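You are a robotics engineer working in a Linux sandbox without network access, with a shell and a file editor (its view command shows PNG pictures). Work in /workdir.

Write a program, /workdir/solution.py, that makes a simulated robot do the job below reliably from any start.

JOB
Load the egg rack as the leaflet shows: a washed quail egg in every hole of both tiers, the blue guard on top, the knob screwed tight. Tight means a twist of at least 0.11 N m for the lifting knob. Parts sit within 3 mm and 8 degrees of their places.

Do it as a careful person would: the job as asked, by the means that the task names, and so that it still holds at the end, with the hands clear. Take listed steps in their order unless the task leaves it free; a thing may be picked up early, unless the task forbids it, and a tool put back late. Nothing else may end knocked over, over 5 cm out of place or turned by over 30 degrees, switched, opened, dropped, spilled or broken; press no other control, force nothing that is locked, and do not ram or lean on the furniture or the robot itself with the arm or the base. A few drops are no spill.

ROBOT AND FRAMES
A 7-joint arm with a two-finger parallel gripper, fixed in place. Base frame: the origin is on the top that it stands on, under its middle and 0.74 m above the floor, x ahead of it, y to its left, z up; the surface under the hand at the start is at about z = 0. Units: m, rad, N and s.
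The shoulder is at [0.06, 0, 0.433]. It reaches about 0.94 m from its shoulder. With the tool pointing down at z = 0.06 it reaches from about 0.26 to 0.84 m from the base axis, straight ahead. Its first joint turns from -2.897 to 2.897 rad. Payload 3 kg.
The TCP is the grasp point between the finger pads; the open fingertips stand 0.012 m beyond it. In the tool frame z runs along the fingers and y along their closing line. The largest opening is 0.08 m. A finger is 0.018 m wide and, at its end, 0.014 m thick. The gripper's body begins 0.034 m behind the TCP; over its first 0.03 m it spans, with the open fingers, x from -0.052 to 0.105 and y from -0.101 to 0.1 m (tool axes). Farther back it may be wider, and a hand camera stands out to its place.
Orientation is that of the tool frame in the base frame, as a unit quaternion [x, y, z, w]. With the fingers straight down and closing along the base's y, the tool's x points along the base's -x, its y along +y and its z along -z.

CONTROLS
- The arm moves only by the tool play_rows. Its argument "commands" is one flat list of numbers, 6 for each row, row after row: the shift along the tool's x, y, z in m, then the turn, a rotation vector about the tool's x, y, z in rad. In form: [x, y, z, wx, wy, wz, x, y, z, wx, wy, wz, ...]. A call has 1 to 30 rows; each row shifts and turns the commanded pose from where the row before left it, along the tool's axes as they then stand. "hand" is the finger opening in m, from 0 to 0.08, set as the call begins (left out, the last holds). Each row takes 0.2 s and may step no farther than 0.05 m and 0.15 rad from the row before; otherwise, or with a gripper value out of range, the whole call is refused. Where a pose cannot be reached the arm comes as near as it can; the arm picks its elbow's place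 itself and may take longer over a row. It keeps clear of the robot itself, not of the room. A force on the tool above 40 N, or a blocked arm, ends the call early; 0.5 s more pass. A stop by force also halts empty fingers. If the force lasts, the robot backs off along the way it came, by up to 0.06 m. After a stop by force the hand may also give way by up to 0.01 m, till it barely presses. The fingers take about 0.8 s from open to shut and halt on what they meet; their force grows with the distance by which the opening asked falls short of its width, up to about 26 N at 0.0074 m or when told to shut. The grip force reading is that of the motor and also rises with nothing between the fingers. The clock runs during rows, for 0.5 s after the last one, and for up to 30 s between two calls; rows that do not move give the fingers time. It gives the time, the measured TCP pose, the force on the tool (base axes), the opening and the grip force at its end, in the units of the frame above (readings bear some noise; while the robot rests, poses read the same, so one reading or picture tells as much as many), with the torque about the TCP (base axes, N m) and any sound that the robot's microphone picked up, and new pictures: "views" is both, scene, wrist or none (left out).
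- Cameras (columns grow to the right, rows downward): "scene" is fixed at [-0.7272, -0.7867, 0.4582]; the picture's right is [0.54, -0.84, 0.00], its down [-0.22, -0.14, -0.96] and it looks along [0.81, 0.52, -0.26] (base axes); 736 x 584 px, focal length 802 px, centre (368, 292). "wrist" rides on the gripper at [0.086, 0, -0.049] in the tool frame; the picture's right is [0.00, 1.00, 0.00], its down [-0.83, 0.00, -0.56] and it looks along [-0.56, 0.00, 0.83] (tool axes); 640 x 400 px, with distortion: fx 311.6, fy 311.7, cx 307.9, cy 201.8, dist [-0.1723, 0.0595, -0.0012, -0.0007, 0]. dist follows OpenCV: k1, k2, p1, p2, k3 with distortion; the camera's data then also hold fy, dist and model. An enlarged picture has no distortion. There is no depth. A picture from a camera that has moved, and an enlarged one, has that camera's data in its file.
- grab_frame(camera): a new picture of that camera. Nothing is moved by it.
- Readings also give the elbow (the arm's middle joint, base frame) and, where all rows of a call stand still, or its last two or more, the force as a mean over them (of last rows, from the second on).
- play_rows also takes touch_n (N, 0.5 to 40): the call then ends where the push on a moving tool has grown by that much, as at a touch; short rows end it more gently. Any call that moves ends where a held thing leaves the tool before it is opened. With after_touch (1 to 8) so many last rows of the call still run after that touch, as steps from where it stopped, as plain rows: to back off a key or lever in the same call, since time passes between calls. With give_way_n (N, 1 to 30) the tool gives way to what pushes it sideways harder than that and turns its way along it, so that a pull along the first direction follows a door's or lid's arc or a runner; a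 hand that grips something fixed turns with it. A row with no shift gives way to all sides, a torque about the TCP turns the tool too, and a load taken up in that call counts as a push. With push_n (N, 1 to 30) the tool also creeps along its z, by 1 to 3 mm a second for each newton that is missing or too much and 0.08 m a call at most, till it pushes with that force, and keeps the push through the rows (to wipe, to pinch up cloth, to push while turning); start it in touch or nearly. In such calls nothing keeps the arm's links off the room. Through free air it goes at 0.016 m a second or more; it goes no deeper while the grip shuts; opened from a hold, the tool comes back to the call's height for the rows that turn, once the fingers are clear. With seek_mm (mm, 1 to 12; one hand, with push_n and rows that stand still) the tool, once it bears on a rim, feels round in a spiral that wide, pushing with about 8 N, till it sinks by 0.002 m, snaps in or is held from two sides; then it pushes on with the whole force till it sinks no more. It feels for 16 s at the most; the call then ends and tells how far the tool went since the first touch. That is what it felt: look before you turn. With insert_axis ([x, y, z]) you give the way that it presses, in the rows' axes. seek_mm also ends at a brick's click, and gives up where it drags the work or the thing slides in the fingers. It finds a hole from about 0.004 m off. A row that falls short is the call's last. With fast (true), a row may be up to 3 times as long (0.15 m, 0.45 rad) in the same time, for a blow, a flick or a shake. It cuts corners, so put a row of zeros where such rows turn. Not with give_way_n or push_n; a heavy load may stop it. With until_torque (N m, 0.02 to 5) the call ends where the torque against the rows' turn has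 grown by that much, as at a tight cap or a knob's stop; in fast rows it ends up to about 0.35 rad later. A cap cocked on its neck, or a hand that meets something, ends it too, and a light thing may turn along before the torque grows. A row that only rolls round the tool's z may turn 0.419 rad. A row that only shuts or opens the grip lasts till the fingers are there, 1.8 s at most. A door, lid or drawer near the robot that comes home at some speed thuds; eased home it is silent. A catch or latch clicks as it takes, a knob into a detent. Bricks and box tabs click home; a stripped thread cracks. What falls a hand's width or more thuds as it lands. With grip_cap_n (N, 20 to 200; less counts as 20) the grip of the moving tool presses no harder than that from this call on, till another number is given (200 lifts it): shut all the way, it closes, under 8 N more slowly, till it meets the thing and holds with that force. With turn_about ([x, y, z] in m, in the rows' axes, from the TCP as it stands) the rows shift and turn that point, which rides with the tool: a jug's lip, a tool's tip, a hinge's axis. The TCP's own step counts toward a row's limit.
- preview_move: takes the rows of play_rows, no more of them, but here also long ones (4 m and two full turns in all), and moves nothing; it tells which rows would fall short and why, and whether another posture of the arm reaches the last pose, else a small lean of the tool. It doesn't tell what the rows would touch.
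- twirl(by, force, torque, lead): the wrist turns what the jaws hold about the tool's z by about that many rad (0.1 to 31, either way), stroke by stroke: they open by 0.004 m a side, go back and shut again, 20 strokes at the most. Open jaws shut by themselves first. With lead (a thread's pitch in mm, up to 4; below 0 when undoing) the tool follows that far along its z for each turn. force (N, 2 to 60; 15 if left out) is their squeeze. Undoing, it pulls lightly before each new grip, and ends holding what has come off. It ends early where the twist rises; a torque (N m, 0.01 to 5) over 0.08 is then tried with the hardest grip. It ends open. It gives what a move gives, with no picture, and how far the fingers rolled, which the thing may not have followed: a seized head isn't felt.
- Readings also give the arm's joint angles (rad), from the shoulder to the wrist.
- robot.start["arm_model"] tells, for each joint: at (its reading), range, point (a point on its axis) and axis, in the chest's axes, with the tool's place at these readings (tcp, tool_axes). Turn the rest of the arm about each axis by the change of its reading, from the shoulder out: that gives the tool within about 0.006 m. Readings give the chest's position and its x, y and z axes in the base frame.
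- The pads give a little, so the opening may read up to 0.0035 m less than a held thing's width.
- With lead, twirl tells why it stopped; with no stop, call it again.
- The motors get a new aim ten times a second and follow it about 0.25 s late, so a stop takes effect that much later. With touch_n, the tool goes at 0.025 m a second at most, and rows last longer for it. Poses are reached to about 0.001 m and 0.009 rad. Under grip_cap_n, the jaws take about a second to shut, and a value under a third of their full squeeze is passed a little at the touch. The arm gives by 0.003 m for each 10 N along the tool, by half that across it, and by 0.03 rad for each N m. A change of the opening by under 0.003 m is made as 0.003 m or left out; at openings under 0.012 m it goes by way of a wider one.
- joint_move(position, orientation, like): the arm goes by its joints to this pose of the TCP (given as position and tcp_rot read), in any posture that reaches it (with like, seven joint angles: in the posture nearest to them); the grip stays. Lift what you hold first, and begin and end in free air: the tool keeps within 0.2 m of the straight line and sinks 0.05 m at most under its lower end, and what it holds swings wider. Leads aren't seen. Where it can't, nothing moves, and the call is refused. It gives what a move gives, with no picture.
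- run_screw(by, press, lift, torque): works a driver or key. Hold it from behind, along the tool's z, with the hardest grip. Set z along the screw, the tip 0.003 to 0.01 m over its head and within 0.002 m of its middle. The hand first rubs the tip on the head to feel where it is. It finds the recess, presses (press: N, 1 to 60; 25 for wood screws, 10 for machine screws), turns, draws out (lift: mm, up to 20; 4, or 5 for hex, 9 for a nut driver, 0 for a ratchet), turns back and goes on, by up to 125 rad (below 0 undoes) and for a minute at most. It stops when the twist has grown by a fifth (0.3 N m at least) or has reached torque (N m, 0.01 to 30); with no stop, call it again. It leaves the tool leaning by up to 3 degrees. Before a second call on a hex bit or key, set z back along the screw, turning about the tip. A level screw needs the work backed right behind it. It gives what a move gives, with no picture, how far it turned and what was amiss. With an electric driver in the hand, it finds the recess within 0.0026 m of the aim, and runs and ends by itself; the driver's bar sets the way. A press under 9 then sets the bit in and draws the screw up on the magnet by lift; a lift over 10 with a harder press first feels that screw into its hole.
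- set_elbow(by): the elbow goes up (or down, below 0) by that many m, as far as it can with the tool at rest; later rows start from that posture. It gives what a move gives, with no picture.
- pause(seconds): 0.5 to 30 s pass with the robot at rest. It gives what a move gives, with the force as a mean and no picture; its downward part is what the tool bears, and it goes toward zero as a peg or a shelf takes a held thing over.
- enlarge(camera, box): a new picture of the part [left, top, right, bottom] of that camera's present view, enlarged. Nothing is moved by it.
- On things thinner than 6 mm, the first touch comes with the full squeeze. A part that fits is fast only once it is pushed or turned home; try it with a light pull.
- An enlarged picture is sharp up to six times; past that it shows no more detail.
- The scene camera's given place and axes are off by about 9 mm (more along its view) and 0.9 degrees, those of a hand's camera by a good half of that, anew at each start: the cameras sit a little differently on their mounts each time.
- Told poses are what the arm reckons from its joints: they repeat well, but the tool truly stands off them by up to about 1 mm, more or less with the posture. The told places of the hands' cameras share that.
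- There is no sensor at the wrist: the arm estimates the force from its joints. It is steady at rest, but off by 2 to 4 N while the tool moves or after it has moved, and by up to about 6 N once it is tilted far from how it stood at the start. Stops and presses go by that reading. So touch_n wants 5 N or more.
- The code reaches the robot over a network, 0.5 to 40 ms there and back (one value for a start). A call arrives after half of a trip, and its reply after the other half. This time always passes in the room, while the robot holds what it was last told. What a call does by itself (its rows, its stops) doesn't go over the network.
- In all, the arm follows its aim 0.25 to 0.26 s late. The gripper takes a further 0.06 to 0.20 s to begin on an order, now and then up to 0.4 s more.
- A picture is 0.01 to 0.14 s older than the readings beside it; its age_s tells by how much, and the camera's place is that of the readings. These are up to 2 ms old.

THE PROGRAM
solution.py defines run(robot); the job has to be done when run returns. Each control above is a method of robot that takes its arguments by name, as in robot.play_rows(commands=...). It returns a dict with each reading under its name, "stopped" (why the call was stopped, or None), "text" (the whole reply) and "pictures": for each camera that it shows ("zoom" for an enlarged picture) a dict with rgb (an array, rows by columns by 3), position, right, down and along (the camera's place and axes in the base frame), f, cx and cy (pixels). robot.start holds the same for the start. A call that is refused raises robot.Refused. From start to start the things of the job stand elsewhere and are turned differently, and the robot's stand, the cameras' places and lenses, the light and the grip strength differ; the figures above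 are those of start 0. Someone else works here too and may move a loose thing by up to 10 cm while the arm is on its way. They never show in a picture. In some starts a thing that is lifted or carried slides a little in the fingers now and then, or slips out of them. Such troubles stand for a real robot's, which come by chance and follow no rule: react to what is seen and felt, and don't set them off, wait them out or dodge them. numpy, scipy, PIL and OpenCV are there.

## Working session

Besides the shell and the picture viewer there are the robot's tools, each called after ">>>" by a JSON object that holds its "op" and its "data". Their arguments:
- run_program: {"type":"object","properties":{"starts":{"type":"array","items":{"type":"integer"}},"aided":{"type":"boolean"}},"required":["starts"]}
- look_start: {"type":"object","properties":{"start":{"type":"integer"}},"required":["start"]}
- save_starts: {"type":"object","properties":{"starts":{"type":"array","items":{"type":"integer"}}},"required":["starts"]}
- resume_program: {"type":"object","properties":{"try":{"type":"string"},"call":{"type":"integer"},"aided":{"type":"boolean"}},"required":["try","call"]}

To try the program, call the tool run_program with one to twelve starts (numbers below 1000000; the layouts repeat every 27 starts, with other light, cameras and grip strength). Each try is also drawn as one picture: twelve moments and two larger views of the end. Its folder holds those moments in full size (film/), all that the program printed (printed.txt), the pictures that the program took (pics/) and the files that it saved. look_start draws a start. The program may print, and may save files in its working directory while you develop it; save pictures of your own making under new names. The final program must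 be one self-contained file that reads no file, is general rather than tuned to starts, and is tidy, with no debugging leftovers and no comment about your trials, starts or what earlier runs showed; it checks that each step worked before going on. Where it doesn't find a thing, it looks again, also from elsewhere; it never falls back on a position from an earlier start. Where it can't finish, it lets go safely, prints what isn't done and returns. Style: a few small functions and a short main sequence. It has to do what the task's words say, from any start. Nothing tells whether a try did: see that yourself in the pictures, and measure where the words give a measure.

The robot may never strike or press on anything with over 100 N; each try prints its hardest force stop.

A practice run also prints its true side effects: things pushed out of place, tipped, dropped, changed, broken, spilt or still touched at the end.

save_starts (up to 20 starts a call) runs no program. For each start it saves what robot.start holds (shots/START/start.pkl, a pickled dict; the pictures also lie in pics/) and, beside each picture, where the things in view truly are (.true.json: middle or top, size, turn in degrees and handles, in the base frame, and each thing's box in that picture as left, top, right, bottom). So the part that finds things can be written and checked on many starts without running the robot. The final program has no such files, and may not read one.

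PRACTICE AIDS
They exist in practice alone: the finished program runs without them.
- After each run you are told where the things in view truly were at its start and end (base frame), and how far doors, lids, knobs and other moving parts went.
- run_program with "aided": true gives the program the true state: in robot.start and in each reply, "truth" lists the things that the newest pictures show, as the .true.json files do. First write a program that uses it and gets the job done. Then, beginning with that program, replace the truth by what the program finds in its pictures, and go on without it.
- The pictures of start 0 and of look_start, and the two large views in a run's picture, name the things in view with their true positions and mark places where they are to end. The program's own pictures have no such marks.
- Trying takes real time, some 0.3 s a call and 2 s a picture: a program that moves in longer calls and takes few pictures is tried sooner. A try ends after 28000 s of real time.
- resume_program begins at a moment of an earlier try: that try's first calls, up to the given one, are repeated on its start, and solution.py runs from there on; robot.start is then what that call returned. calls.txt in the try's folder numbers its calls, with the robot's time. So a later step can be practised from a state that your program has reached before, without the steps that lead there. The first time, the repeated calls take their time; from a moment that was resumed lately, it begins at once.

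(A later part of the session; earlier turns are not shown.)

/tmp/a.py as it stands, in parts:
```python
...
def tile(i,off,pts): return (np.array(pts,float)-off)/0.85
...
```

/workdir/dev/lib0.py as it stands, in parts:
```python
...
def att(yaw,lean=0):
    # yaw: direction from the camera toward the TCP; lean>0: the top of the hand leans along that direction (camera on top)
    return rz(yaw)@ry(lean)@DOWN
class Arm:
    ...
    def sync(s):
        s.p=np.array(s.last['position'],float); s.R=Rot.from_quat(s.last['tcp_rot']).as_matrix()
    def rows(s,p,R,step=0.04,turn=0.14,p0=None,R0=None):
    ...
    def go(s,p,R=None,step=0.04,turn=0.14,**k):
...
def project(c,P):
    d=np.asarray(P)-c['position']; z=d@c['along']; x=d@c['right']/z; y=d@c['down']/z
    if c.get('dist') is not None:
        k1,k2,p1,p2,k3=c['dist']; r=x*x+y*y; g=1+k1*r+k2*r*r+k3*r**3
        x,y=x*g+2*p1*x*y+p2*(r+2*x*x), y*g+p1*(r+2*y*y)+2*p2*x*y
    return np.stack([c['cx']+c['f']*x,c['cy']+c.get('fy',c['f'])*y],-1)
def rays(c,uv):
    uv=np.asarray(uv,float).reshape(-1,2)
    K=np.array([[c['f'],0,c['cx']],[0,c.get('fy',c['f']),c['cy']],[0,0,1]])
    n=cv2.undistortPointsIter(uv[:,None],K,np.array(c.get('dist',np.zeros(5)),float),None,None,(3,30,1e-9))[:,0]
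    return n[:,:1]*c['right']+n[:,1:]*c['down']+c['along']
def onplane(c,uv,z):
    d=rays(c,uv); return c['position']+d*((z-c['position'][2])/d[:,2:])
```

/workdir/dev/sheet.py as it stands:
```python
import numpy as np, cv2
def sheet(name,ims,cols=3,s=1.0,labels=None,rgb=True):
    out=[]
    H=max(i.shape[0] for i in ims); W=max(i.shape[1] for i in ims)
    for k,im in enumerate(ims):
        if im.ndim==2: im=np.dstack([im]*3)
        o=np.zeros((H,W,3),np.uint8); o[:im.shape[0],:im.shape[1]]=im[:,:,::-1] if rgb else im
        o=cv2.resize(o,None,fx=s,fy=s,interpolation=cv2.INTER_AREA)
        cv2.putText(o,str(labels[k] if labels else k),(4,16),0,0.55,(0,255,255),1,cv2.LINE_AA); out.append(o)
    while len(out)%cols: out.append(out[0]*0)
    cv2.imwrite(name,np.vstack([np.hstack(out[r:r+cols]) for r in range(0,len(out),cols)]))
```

View /workdir/v/a.png

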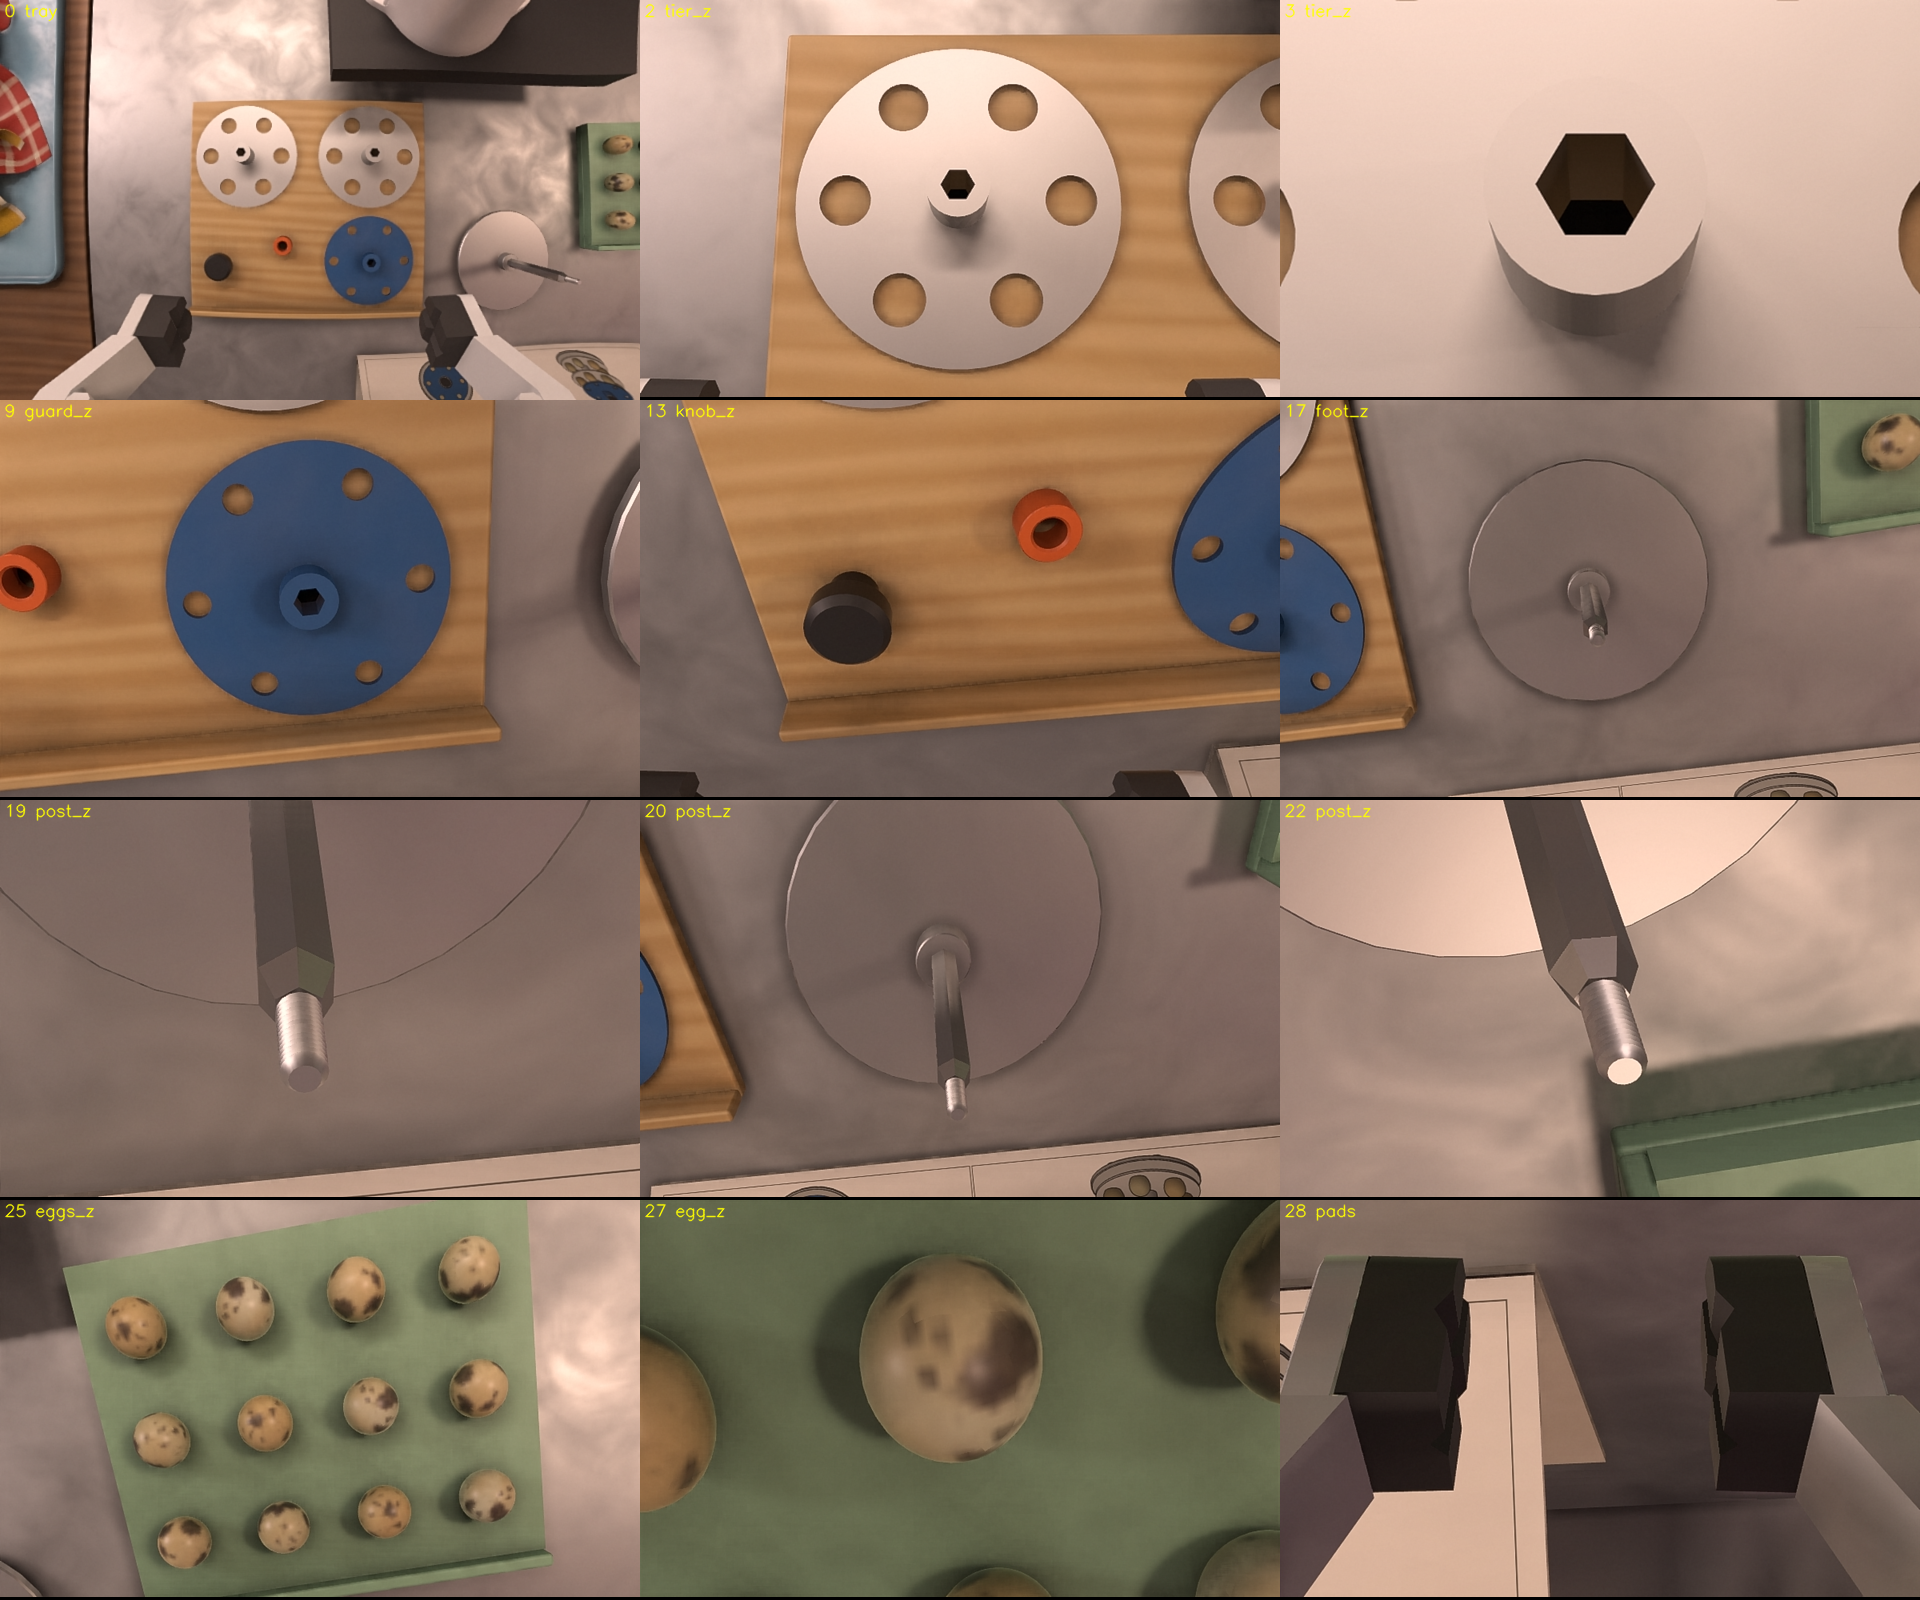

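```bash
cd /workdir; cat > dev/meas.py <<'E'
import sys; sys.path.insert(0,'dev')
from lib0 import *
from sheet import *
from scipy.optimize import least_squares
from scipy.ndimage import map_coordinates
np.set_printoptions(precision=4,suppress=True,linewidth=150)
L=pickle.load(open('runs/005_start14/log.pkl','rb'))
def corr(c,h):
    B=np.stack([c['right'],c['down'],c['along']],1); B=Rot.from_matrix(B).as_matrix(); B2=B@Rot.from_rotvec(h[3:]).as_matrix()
    return dict(c,position=c['position']+B@h[:3],right=B2[:,0],down=B2[:,1],along=B2[:,2])
def circ(c,r,z,n=40):
    a=np.arange(n)*2*np.pi/n
    return np.c_[c[0]+r*np.cos(a),c[1]+r*np.sin(a),np.full(n,z)], np.c_[-np.sin(a),np.cos(a),0*a]
def seg(A,B,n=6):
    t=(np.arange(n)+.5)/n; A=np.array(A);B=np.array(B); return A+(B-A)*t[:,None], np.tile((B-A)/np.linalg.norm(B-A),(n,1))
def hexv(c,R,z,yaw): return [np.array([c[0]+R*np.cos(yaw+k*np.pi/3),c[1]+R*np.sin(yaw+k*np.pi/3),z]) for k in range(7)]
def plate(p):
    x,y,yaw,z,R,rc,rh,hh,rhub,Rh=p; C=[circ((x,y),R,z,90),circ((x,y),rhub,z+hh,40)]
    for k in range(6): C.append(circ((x+rc*np.cos(yaw+k*np.pi/3),y+rc*np.sin(yaw+k*np.pi/3)),rh,z,24))
    V=hexv((x,y),Rh,z+hh,yaw); C+=[seg(V[k],V[k+1]) for k in range(6)]
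    return np.vstack([c[0] for c in C]),np.vstack([c[1] for c in C])
def edges(c,P,T,w):
    u=project(c,P); t=project(c,P+T*1e-4)-u; n=np.c_[-t[:,1],t[:,0]]/np.linalg.norm(t,axis=1)[:,None]
    s=np.arange(-w-1,w+1.01,0.5); S=u[:,None]+n[:,None]*s[None,:,None]
    im=cv2.GaussianBlur(c['rgb'].astype(np.float32),(0,0),0.7)
    v=cv2.remap(im,(S[...,0]-OFF).astype(np.float32),(S[...,1]-OFF).astype(np.float32),cv2.INTER_CUBIC,borderMode=cv2.BORDER_REPLICATE)
    g=np.linalg.norm(v[:,2:]-v[:,:-2],axis=2); s=s[1:-1]
    k=np.argmax((g*np.exp(-0.5*(s/w)**2))[:,1:-1],1)+1; i=np.arange(len(u)); a,b,d=g[i,k-1],g[i,k],g[i,k+1]
    ok=(b>=a)&(b>=d)&(b>4)&(u[:,0]>3)&(u[:,1]>3)&(u[:,0]<im.shape[1]-3)&(u[:,1]<im.shape[0]-3)
    off=s[k]+0.25*np.clip((a-d)/(a-2*b+d-1e-9),-1,1)
    return u+n*off[:,None],n,ok
OFF=0
def draw(c,P,col=(255,0,0),im=None):
    im=c['rgb'].copy() if im is None else im
    for u in project(c,P): cv2.circle(im,tuple((u*16).astype(int)),12,col,-1,cv2.LINE_AA,4)
    return im
if __name__=='__main__':
  for OFF in (0,0.5):
    x=np.r_[np.zeros(6),[0.221,-0.238,np.radians(-92),0.013,0.066,0.046,0.01,0.03,0.011,0.006],[0.361,-0.084,np.radians(-92),0.013,0.0575,0.046,0.0055,0.012,0.011,0.006]]
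    obs=[(0,6),(1,6),(2,6),(4,6),(5,6),(6,6),(7,6),(0,16),(8,16),(9,16),(10,16),(11,16)]
    for w in (12,12,8,8,5,5,3,3,2,2):
        O=obs+([(3,6)] if w<=5 else [])
        E=[edges(corr(L[i][1],x[:6]),*plate(x[o:o+10]),w*max(1,L[i][1]['f']/600)) for i,o in O]
        x0=x.copy()
        def res(x): return np.concatenate([((project(corr(L[i][1],x[:6]),plate(x[o:o+10])[0])-e[0])*e[1]).sum(1)[e[2]]/max(1,L[i][1]['f']/600) for (i,o),e in zip(O,E)]+[(x-x0)[6:]*(300 if w>5 else 1)])
        r=least_squares(res,x,loss='cauchy',f_scale=w/4,x_scale=1e-3,max_nfev=10); x=r.x
    print(OFF,np.median(abs(r.fun)),x[:3],np.degrees(x[3:6]),'\n',x[6:16],np.degrees(x[8]),'\n',x[16:],np.degrees(x[18]))
    print([round(float(np.median(abs(((project(corr(L[i][1],x[:6]),plate(x[o:o+10])[0])-e[0])*e[1]).sum(1)[e[2]]))),2) for (i,o),e in zip(O,E)])
  np.save('dev/h14.npy',x[:6])
  sheet('v/a.png',[draw(corr(L[i][1],x[:6]),plate(x[o:o+10])[0]) for i,o in ((3,6),(5,6),(11,16))],3)
E
python3 dev/meas.py
```

```text
0 0.16271327869660585 [ 0.0005  0.0015 -0.0029] [0.422  0.0197 0.0184] 
 [ 0.2189 -0.2384 -1.5976  0.0128  0.066   0.046   0.0104  0.03    0.0054  0.0061] -91.53645436564582 
 [ 0.3583 -0.0823 -1.598   0.0132  0.0579  0.0459  0.0059  0.013   0.0054  0.0061] -91.55872099967499
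[0.12, 0.14, 0.13, 0.15, 0.16, 0.17, 0.27, 0.15, 0.19, 0.21, 0.34, 0.16, 0.62]
0.5 0.1389255808570181 [ 0.0008  0.0017 -0.003 ] [ 0.5262 -0.0915  0.0538] 
 [ 0.2189 -0.2384 -1.5983  0.0127  0.0661  0.046   0.0105  0.0301  0.0054  0.0061] -91.57682593962618 
 [ 0.3584 -0.0823 -1.5989  0.0131  0.058   0.0459  0.0059  0.0132  0.0054  0.0061] -91.61213637419861
[0.1, 0.1, 0.13, 0.18, 0.17, 0.09, 0.16, 0.15, 0.17, 0.19, 0.16, 0.16, 0.91]
```

View /workdir/v/a.png

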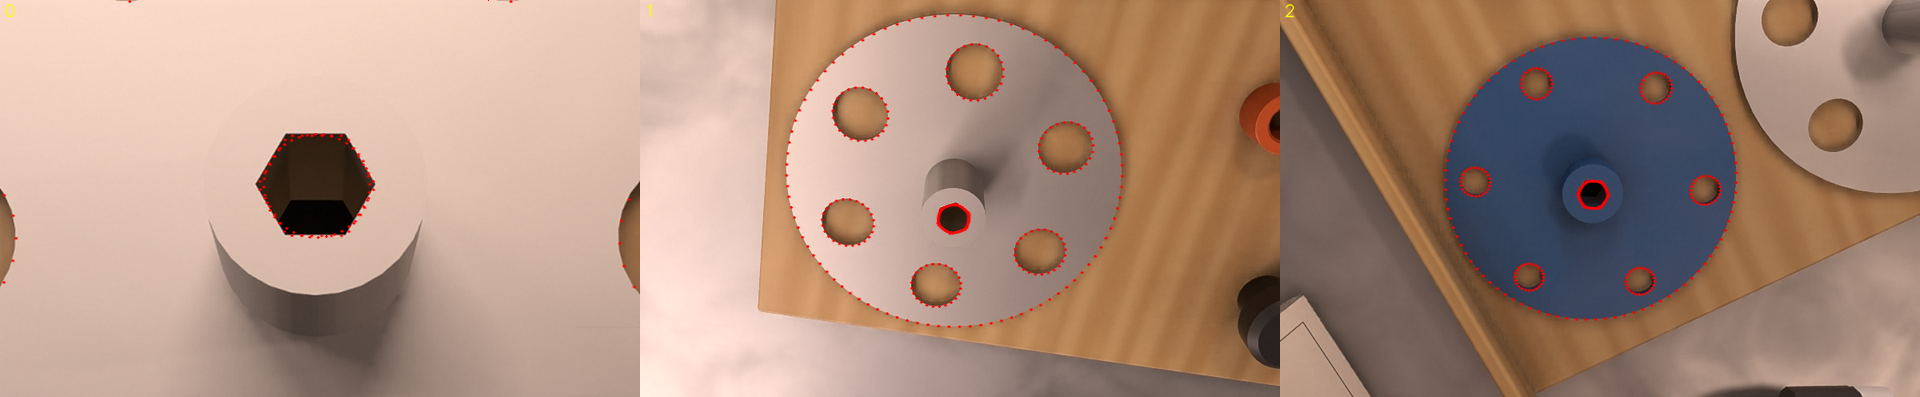

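```bash
cd /workdir; cat > dev/meas2.py <<'E'
import sys; sys.path.insert(0,'dev')
import meas; from meas import *
meas.OFF=0.5
h=np.load('dev/h14.npy'); C=[corr(l[1],h) for l in L]
def tri(obs):
    A=np.zeros((3,3));b=np.zeros(3)
    for i,uv in obs:
        d=rays(C[i],uv)[0]; d/=np.linalg.norm(d); M=np.eye(3)-np.outer(d,d); A+=M; b+=M@C[i]['position']
    return np.linalg.solve(A,b)
tip=tri([(19,(305,278.5)),(22,(345,271))]); print('tip',tip)
# side profile: intersect rays with the vertical plane through the axis that faces the camera
def prof(c,ax,uv):
    d=rays(c,uv); n=np.r_[ax[:2]-c['position'][:2],0]; n/=np.linalg.norm(n); s=((ax-c['position'])@n)/(d@n); P=c['position']+d*s[:,None]
    return np.c_[(P-ax)@np.cross(n,[0,0,1]),P[:,2]]
import json
def J(f):
    c=json.load(open(f+'.json')); return {k:np.array(v) if isinstance(v,list) else v for k,v in c.items()}
c=J('runs/003_start0/pics/007_zoom'); ax=np.array([.339,-.101,0])
pts=np.array([(1838,43),(1828,48),(1848,48),(1828,93),(1847,93),(1817,113),(1857,113),(1815,405),(1854,405),(1794,410),(1875,410),(1794,446),(1875,446),(1598,450),(2071,450)])-[1480,0]
p=prof(c,ax,pts); p[:,1]+=0.134-p[0,1]; p[:,0]-=p[0,0]; print(p*1000)
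c=J('runs/003_start0/pics/006_zoom'); ax=np.array([.188,-.359,0])
print('spacer',prof(c,ax,np.array([(1097,275),(1189,275),(1097,328),(1189,328),(1115,273),(1171,273)])-[740,0])*1000)
k=onplane(c,[[1289-740,438]],0.01)[0]; s=onplane(c,[[1143-740,328]],0.01)[0]
print('knob',prof(c,k,np.array([(1243,438),(1335,438),(1243,400),(1222,370),(1364,370),(1222,340),(1365,340),(1235,327),(1352,327)])-[740,0])*1000)
sp=tri([(13,(410,136)),(9,(17,181))]); print(sp)
sheet('v/a.png',[L[i][1]['rgb'] for i in (15,23,24)],3)
E
python3 dev/meas2.py; grep -o '"name": "[a-z ]*"[^}]*' runs/005_start14/pics/*.json shots/*/pics/*wrist.true.json | grep -v -e quail -e tier -e foot -e spacer | cut -d: -f2- | sed 's/"centre[^]]*\]//; s/"yaw[^,]*,//; s/"box.*//' | sort | uniq -c | sort -rn | head -20
```

```text
tip [0.3682 0.1098 0.134 ]
[[  0.     134.    ]
 [ -2.876  132.5113]
 [  2.8834 132.5133]
 [ -2.8503 119.0814]
 [  2.6359 119.0834]
 [ -6.0189 113.0881]
 [  5.5449 113.0924]
 [ -6.4933  23.9368]
 [  4.9824  23.9421]
 [-12.6728  22.3797]
 [ 11.1687  22.3907]
 [-12.6733  11.161 ]
 [ 11.2207  11.1723]
 [-70.5101   9.8839]
 [ 69.0532   9.9503]]
spacer [[-2.0128 17.929 ]
 [21.2966 19.3156]
 [-1.5352  3.2196]
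 [21.8545  4.6575]
 [ 2.5408 18.7537]
 [16.7273 19.5965]]
knob [[-10.8396   9.0394]
 [ 10.7934  10.9565]
 [-11.2484  18.9283]
 [-16.5122  26.2798]
 [ 16.7221  29.1089]
 [-16.8228  34.0297]
 [ 16.5806  36.822 ]
 [-13.9045  37.6317]
 [ 13.4029  39.8964]]
[ 0.334  -0.1925  0.0256]
```

```bash
cd /workdir; cat > dev/kin.py <<'E'
class Chain:
    def __init__(self, start):
        m = start['arm_model']; chest=np.array(start['chest position'])
        self.at, self.limits = np.array(m['at']), np.array(m['range'])
        self.points = np.array(m['point']) + chest
        self.axes = np.array(m['axis']); self.axes/=np.linalg.norm(self.axes,axis=1)[:,None]
        self.tcp = np.array(m['tcp']) + chest
        self.rot = Rot.from_quat(start['tcp_rot']).as_matrix()
        self.K=[np.cross(np.eye(3),a) for a in self.axes]
    def forward(self,q):
        q=np.atleast_2d(q); R=np.tile(np.eye(3),(len(q),1,1)); t=np.zeros((len(q),3)); P=[];A=[]
        for j,K in enumerate(self.K):
            P.append(R@self.points[j]+t); A.append(R@self.axes[j])
            d=(q[:,j]-self.at[j])[:,None,None]
            R=R@(np.eye(3)+np.sin(d)*K+(1-np.cos(d))*(K@K)); t=P[-1]-R@self.points[j]
        return R@self.tcp+t,R@self.rot,np.stack(P,1),np.stack(A,1)
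    def inverse(self,p,R,q,n=40):
        q=np.array(np.atleast_2d(q),float); lo,hi=self.limits.T
        for i in range(n):
            p0,R0,P,A=self.forward(q)
            e=np.c_[p-p0,0.3*Rot.from_matrix(R@R0.transpose(0,2,1)).as_rotvec()]
            J=np.concatenate([np.cross(A,p0[:,None]-P),0.3*A],2).transpose(0,2,1)
            push=(np.exp((lo-q)/0.15)-np.exp((q-hi)/0.15))*0.6-q*[0,0,0.1,0,0.05,0,0]
            push*=i<n-6
            dq=push+(J.transpose(0,2,1)@np.linalg.solve(J@J.transpose(0,2,1)+1e-4*np.eye(6),e[...,None]-J@push[...,None]))[...,0]
            q=np.clip(q+dq*np.minimum(1,0.4/(1e-9+abs(dq).max(1)))[:,None],lo+0.02,hi-0.02)
        return q,np.linalg.norm(e,axis=1)<5e-4
E
cat > dev/e3.py <<'E'
def run(robot):
    a=Arm(robot); ch=Chain(robot.start); log=[]
    a.go(a.p+[0,0,0.42-a.p[2]])
    azs=np.radians([90,45,0,-45,-90])
    for az in azs:
        p=np.array([0.06+0.40*np.cos(az),0.40*np.sin(az),0.5]); R=att(az,np.radians(22))
        q,ok=ch.inverse(p,R,[az,0,0,2.2,0,1.2,0])
        try: r=robot.joint_move(position=p.tolist(),orientation=Rot.from_matrix(R).as_quat().tolist(),like=q[0].tolist())
        except robot.Refused as e:
            print('refused',e); p2=np.array([0.46,0,0.5]);R2=att(0,np.radians(22)); q2,_=ch.inverse(p2,R2,[0,0,0,2.2,0,1.2,0])
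            robot.joint_move(position=p2.tolist(),orientation=Rot.from_matrix(R2).as_quat().tolist(),like=q2[0].tolist())
            r=robot.joint_move(position=p.tolist(),orientation=Rot.from_matrix(R).as_quat().tolist(),like=q[0].tolist())
        g=robot.grab_frame(camera='wrist')
        log.append(dict(pic=g['pictures']['wrist'],r={k:v for k,v in r.items() if k!='pictures'},q=q[0],truth=g.get('truth')))
    pickle.dump(dict(start=robot.start,log=log),open('log.pkl','wb'))
    print(q.round(3),r['text'],'|',g['text'])
E
cat dev/lib0.py dev/kin.py dev/e3.py > solution.py
```

```text
(no output)
```

>>> {"op": "run_program", "data": {"starts": [3,20], "aided": true}}

```text
start 3: the program ran to its end; ended at 14 s after 11 calls; force stops 0; side effects: none; picture: runs/006_start3/film.png
truly, at the start (base frame, m): egg rack foot middle [0.463, 0.278, 0.067], turned -88.0 degrees; egg tier middle [0.641, 0.237, 0.027], turned 2.0 degrees; washed quail egg middle [0.165, 0.215, 0.03], turned 0.0 degrees; washed quail egg middle [0.217, 0.215, 0.03], turned 90.0 degrees; washed quail egg middle [0.268, 0.216, 0.03], turned -180.0 degrees; washed quail egg middle [0.321, 0.216, 0.03], turned -90.0 degrees; washed quail egg middle [0.165, 0.267, 0.03], turned 0.0 degrees; washed quail egg middle [0.216, 0.267, 0.03], turned 90.0 degrees; egg tier middle [0.801, 0.243, 0.027], turned 2.0 degrees; washed quail egg middle [0.268, 0.268, 0.03], turned 180.0 degrees; washed quail egg middle [0.32, 0.268, 0.03], turned -90.0 degrees; washed quail egg middle [0.164, 0.319, 0.03], turned 0.0 degrees; washed quail egg middle [0.216, 0.319, 0.03], turned 90.0 degrees; washed quail egg middle [0.268, 0.32, 0.03], turned 180.0 degrees; washed quail egg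 middle [0.32, 0.32, 0.03], turned -90.0 degrees; orange spacer middle [0.733, 0.377, 0.018], turned 102.0 degrees
truly, at the end (base frame, m): egg rack foot middle [0.463, 0.278, 0.067], turned -88.0 degrees; egg tier middle [0.641, 0.237, 0.027], turned 2.0 degrees; washed quail egg middle [0.165, 0.215, 0.03], turned 0.0 degrees; washed quail egg middle [0.217, 0.215, 0.03], turned 90.0 degrees; washed quail egg middle [0.268, 0.216, 0.03], turned -180.0 degrees; washed quail egg middle [0.321, 0.216, 0.03], turned -90.0 degrees; washed quail egg middle [0.165, 0.267, 0.03], turned 0.0 degrees; washed quail egg middle [0.216, 0.267, 0.03], turned 90.0 degrees; egg tier middle [0.801, 0.243, 0.027], turned 2.0 degrees; washed quail egg middle [0.268, 0.268, 0.03], turned 180.0 degrees; washed quail egg middle [0.32, 0.268, 0.03], turned -90.0 degrees; washed quail egg middle [0.164, 0.319, 0.03], turned 0.0 degrees; washed quail egg middle [0.216, 0.319, 0.03], turned 90.0 degrees; washed quail egg middle [0.268, 0.32, 0.03], turned 180.0 degrees; washed quail egg middle [0.32, 0.32, 0.03], turned -90.0 degrees; orange spacer middle [0.733, 0.377, 0.018], turned 102.0 degrees
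[[-1.570e+00 -2.410e-01 -1.000e-03  2.112e+00 -0.000e+00  1.654e+00
  -1.000e-03]] time: 13.9
position: [0.0602, -0.4003, 0.5003]
tcp_rot: [0.693, 0.695, 0.136, -0.134]
wrist_force: [2.6, 0.6, -1.7]
ft_torque: [-0.05, 0.22, 0.34]
grip_width: 0.0799
gripper_force: 0.1
joint angles: [-1.487, -0.241, -0.077, 2.11, -0.01, 1.656, 0.012]
elbow: [0.0541, -0.005, 0.76]
chest position: [0.0001, 0.0, 0.4329]
chest axes: [[1.0, 0.0, 0.0], [0.0, 1.0, 0.0], [0.0, 0.0, 1.0]] | taken

start 20: the program ran to its end; ended at 13 s after 11 calls; force stops 0; side effects: none; picture: runs/006_start20/film.png
truly, at the start (base frame, m): egg rack foot middle [0.312, 0.129, 0.067], turned -99.0 degrees; egg tier middle [0.227, -0.08, 0.027], turned -85.0 degrees; washed quail egg middle [0.214, 0.428, 0.03], turned -90.0 degrees; washed quail egg middle [0.214, 0.376, 0.03], turned 0.0 degrees; washed quail egg middle [0.214, 0.324, 0.03], turned 90.0 degrees; washed quail egg middle [0.214, 0.272, 0.03], turned 180.0 degrees; washed quail egg middle [0.266, 0.428, 0.03], turned -90.0 degrees; washed quail egg middle [0.266, 0.376, 0.03], turned 0.0 degrees; egg tier middle [0.241, -0.239, 0.027], turned -85.0 degrees; washed quail egg middle [0.266, 0.324, 0.03], turned 90.0 degrees; washed quail egg middle [0.266, 0.272, 0.03], turned 180.0 degrees; washed quail egg middle [0.318, 0.428, 0.03], turned -90.0 degrees; washed quail egg middle [0.318, 0.376, 0.03], turned 0.0 degrees; washed quail egg middle [0.318, 0.324, 0.03], turned 90.0 degrees; washed quail egg middle [0.318, 0.272, 0.03], turned 180.0 degrees; orange spacer middle [0.393, -0.169, 0.018], turned -86.0 degrees
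truly, at the end (base frame, m): egg rack foot middle [0.312, 0.129, 0.067], turned -99.0 degrees; egg tier middle [0.227, -0.08, 0.027], turned -85.0 degrees; washed quail egg middle [0.214, 0.428, 0.03], turned -90.0 degrees; washed quail egg middle [0.214, 0.376, 0.03], turned 0.0 degrees; washed quail egg middle [0.214, 0.324, 0.03], turned 90.0 degrees; washed quail egg middle [0.214, 0.272, 0.03], turned 180.0 degrees; washed quail egg middle [0.266, 0.428, 0.03], turned -90.0 degrees; washed quail egg middle [0.266, 0.376, 0.03], turned 0.0 degrees; egg tier middle [0.241, -0.239, 0.027], turned -85.0 degrees; washed quail egg middle [0.266, 0.324, 0.03], turned 90.0 degrees; washed quail egg middle [0.266, 0.272, 0.03], turned 180.0 degrees; washed quail egg middle [0.318, 0.428, 0.03], turned -90.0 degrees; washed quail egg middle [0.318, 0.376, 0.03], turned 0.0 degrees; washed quail egg middle [0.318, 0.324, 0.03], turned 90.0 degrees; washed quail egg middle [0.318, 0.272, 0.03], turned 180.0 degrees; orange spacer middle [0.393, -0.169, 0.018], turned -86.0 degrees
[[-1.570e+00 -2.410e-01 -1.000e-03  2.112e+00 -1.000e-03  1.655e+00
   2.000e-03]] time: 12.9
position: [0.0594, -0.4001, 0.5002]
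tcp_rot: [0.694, 0.694, 0.137, -0.135]
wrist_force: [0.8, -0.8, -0.7]
ft_torque: [0.24, 0.0, 0.11]
grip_width: 0.08
gripper_force: 0.0
joint angles: [-1.511, -0.241, -0.056, 2.11, -0.009, 1.656, 0.007]
elbow: [0.056, -0.0051, 0.7599]
chest position: [0.0, -0.0001, 0.433]
chest axes: [[1.0, -0.0001, 0.0], [0.0001, 1.0, 0.0], [0.0, 0.0, 1.0]] | taken
```

```bash
cd /workdir; python3 - <<'E'
import sys,pickle; sys.path.insert(0,'dev')
from sheet import *
import numpy as np
ims=[]
for s in (3,20):
    L=pickle.load(open(f'runs/006_start{s}/log.pkl','rb'))['log']; ims+=[l['pic']['rgb'] for l in L]
    for l in L: print(l['q'].round(2),l['r']['joint angles'],l['r']['time'])
sheet('v/a.png',ims,5,0.62)
E
```

```text
[ 1.57 -0.24  0.    2.11  0.    1.65 -0.  ] [1.499, -0.243, 0.063, 2.114, 0.012, 1.651, -0.016] 4.3
[ 0.79 -0.24 -0.    2.11  0.    1.65 -0.  ] [0.81, -0.241, -0.019, 2.11, -0.005, 1.655, 0.005] 7.0
[-0.   -0.24 -0.    2.11  0.    1.65 -0.  ] [0.038, -0.244, -0.037, 2.115, -0.003, 1.651, 0.007] 9.0
[-0.79 -0.24 -0.    2.11  0.    1.65 -0.  ] [-0.749, -0.243, -0.033, 2.114, -0.005, 1.656, 0.009] 11.2
[-1.57 -0.24 -0.    2.11 -0.    1.65 -0.  ] [-1.487, -0.241, -0.077, 2.11, -0.01, 1.656, 0.012] 13.9
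[ 1.57 -0.24  0.    2.11 -0.    1.65  0.  ] [1.527, -0.243, 0.04, 2.112, 0.005, 1.655, -0.012] 4.4
[ 0.79 -0.24  0.    2.11 -0.    1.65  0.  ] [0.813, -0.246, -0.026, 2.117, -0.003, 1.651, 0.002] 6.4
[ 0.   -0.24  0.    2.11 -0.    1.65  0.  ] [0.019, -0.237, -0.017, 2.108, -0.002, 1.658, 0.003] 8.5
[-0.79 -0.24  0.    2.11 -0.    1.65  0.  ] [-0.75, -0.244, -0.033, 2.117, -0.005, 1.649, 0.009] 10.7
[-1.57 -0.24 -0.    2.11 -0.    1.65  0.  ] [-1.511, -0.241, -0.056, 2.11, -0.009, 1.656, 0.007] 12.9
```

View /workdir/v/a.png

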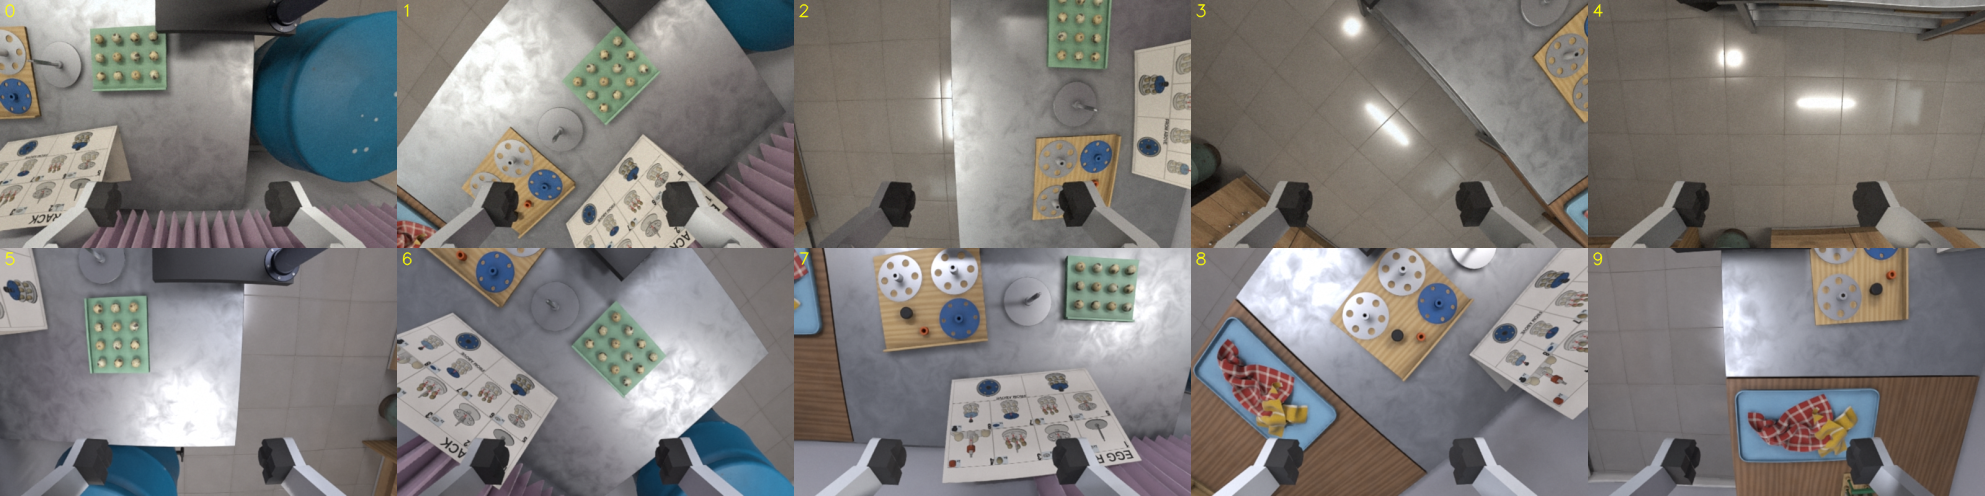

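```bash
cd /workdir; cat > /tmp/a.py <<'E'
import sys; sys.path.insert(0,'dev')
import meas; from meas import *
h=np.load('dev/h14.npy'); C=[corr(l[1],h) for l in L]
print('tray',onplane(C[0],[(192,101),(424,102)],0.01)[:,:2],onplane(C[0],[(190,316),(427,315)],0.03)[:,:2])
print('tray corner',onplane(C[2],[(150,37)],0.01)[:,:2], 'rim foot',onplane(C[9],[(485,306)],0.01)[:,:2],onplane(C[13],[(150,301)],0.01)[:,:2])
for z in (0.026,0.03,0.034): print(z,'rim top',onplane(C[9],[(499,332),(499,340)],z)[:,:2].ravel(),onplane(C[13],[(141,333),(141,341)],z)[:,:2].ravel())
print('plate',onplane(C[0],[(329,69),(639,70)],0.1)[:,:2], [onplane(C[0],[(333,81)],z)[0,:2] for z in (0.06,0.07,0.08)])
for z in (0.02,0.022,0.024): print(z,'board',onplane(C[25],[(64,69),(546,352)],z)[:,:2].ravel())
for s in (3,20):
    Ls=pickle.load(open(f'runs/006_start{s}/log.pkl','rb'))['log']
    if s==3: print(3,onplane(Ls[0]['pic'],np.array([(157,27),(300,28)])/0.62,0.1)[:,:2],onplane(Ls[0]['pic'],np.array([(285,12)])/0.62,0.11)[:,:2])
    else: print(20,onplane(Ls[0]['pic'],np.array([(153,26),(300,29)])/0.62,0.1)[:,:2],onplane(Ls[0]['pic'],np.array([(283,14)])/0.62,0.11)[:,:2])
# leaflet rectified
c=pickle.load(open('runs/006_start20/log.pkl','rb'))['log'][2]['pic']
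B=onplane(c,(np.array([(951,379),(1087,369)])-[794,248])/0.62,0.002); print(B,np.linalg.norm(B[1]-B[0]))
u=(B[0]-B[1]);u/=np.linalg.norm(u); v=np.cross([0,0,1],u); up=v*0.5+np.array([0,0,0.866])
a,b=np.meshgrid(np.arange(-0.03,0.45,0.0006),np.arange(0.34,-0.03,-0.0006))
uv=project(c,B[1]+a[...,None]*u+b[...,None]*up).astype(np.float32)
im=cv2.remap(c['rgb'],uv[...,0]-.5,uv[...,1]-.5,cv2.INTER_CUBIC)
for t in np.arange(0,0.45,0.05):
    cv2.putText(im,f'{t*100:.0f}',(int((t+.03)/.0006),610),0,0.4,(255,255,0)); cv2.line(im,(int((t+.03)/.0006),590),(int((t+.03)/.0006),600),(255,255,0))
    cv2.putText(im,f'{t*100:.0f}',(12,int((.34-t)/.0006)),0,0.4,(255,255,0)); cv2.line(im,(0,int((.34-t)/.0006)),(10,int((.34-t)/.0006)),(255,255,0))
sheet('v/a.png',[im],1)
E
python3 /tmp/a.py
```

```text
tray [[ 0.1413 -0.3119]
 [ 0.1501 -0.001 ]] [[ 0.4224 -0.3136]
 [ 0.4283 -0.0112]]
tray corner [[ 0.1438 -0.3099]] rim foot [[ 0.4249 -0.0093]] [[ 0.4155 -0.3168]]
0.026 rim top [ 0.4289 -0.0087  0.433  -0.0087] [ 0.4204 -0.3194  0.4258 -0.3211]
0.03 rim top [ 0.4261 -0.0102  0.4302 -0.0101] [ 0.4163 -0.3173  0.4215 -0.3189]
0.034 rim top [ 0.4234 -0.0117  0.4273 -0.0116] [ 0.4121 -0.3152  0.4172 -0.3168]
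plate [[ 0.1447 -0.1347]
 [ 0.1411  0.2196]] [array([ 0.1416, -0.1274]), array([ 0.1456, -0.1283]), array([ 0.1497, -0.1292])]
0.02 board [0.1791 0.2398 0.3539 0.4601]
0.022 board [0.1798 0.2406 0.3533 0.4593]
0.024 board [0.1804 0.2414 0.3527 0.4585]
3 [[ 0.1425  0.2055]
 [-0.2085  0.1976]] [[-0.1625  0.1656]]
20 [[ 0.151   0.2005]
 [-0.2102  0.1965]] [[-0.1591  0.1673]]
[[ 0.5394 -0.1054  0.002 ]
 [ 0.5093  0.3249  0.002 ]] 0.4313127737953749
```

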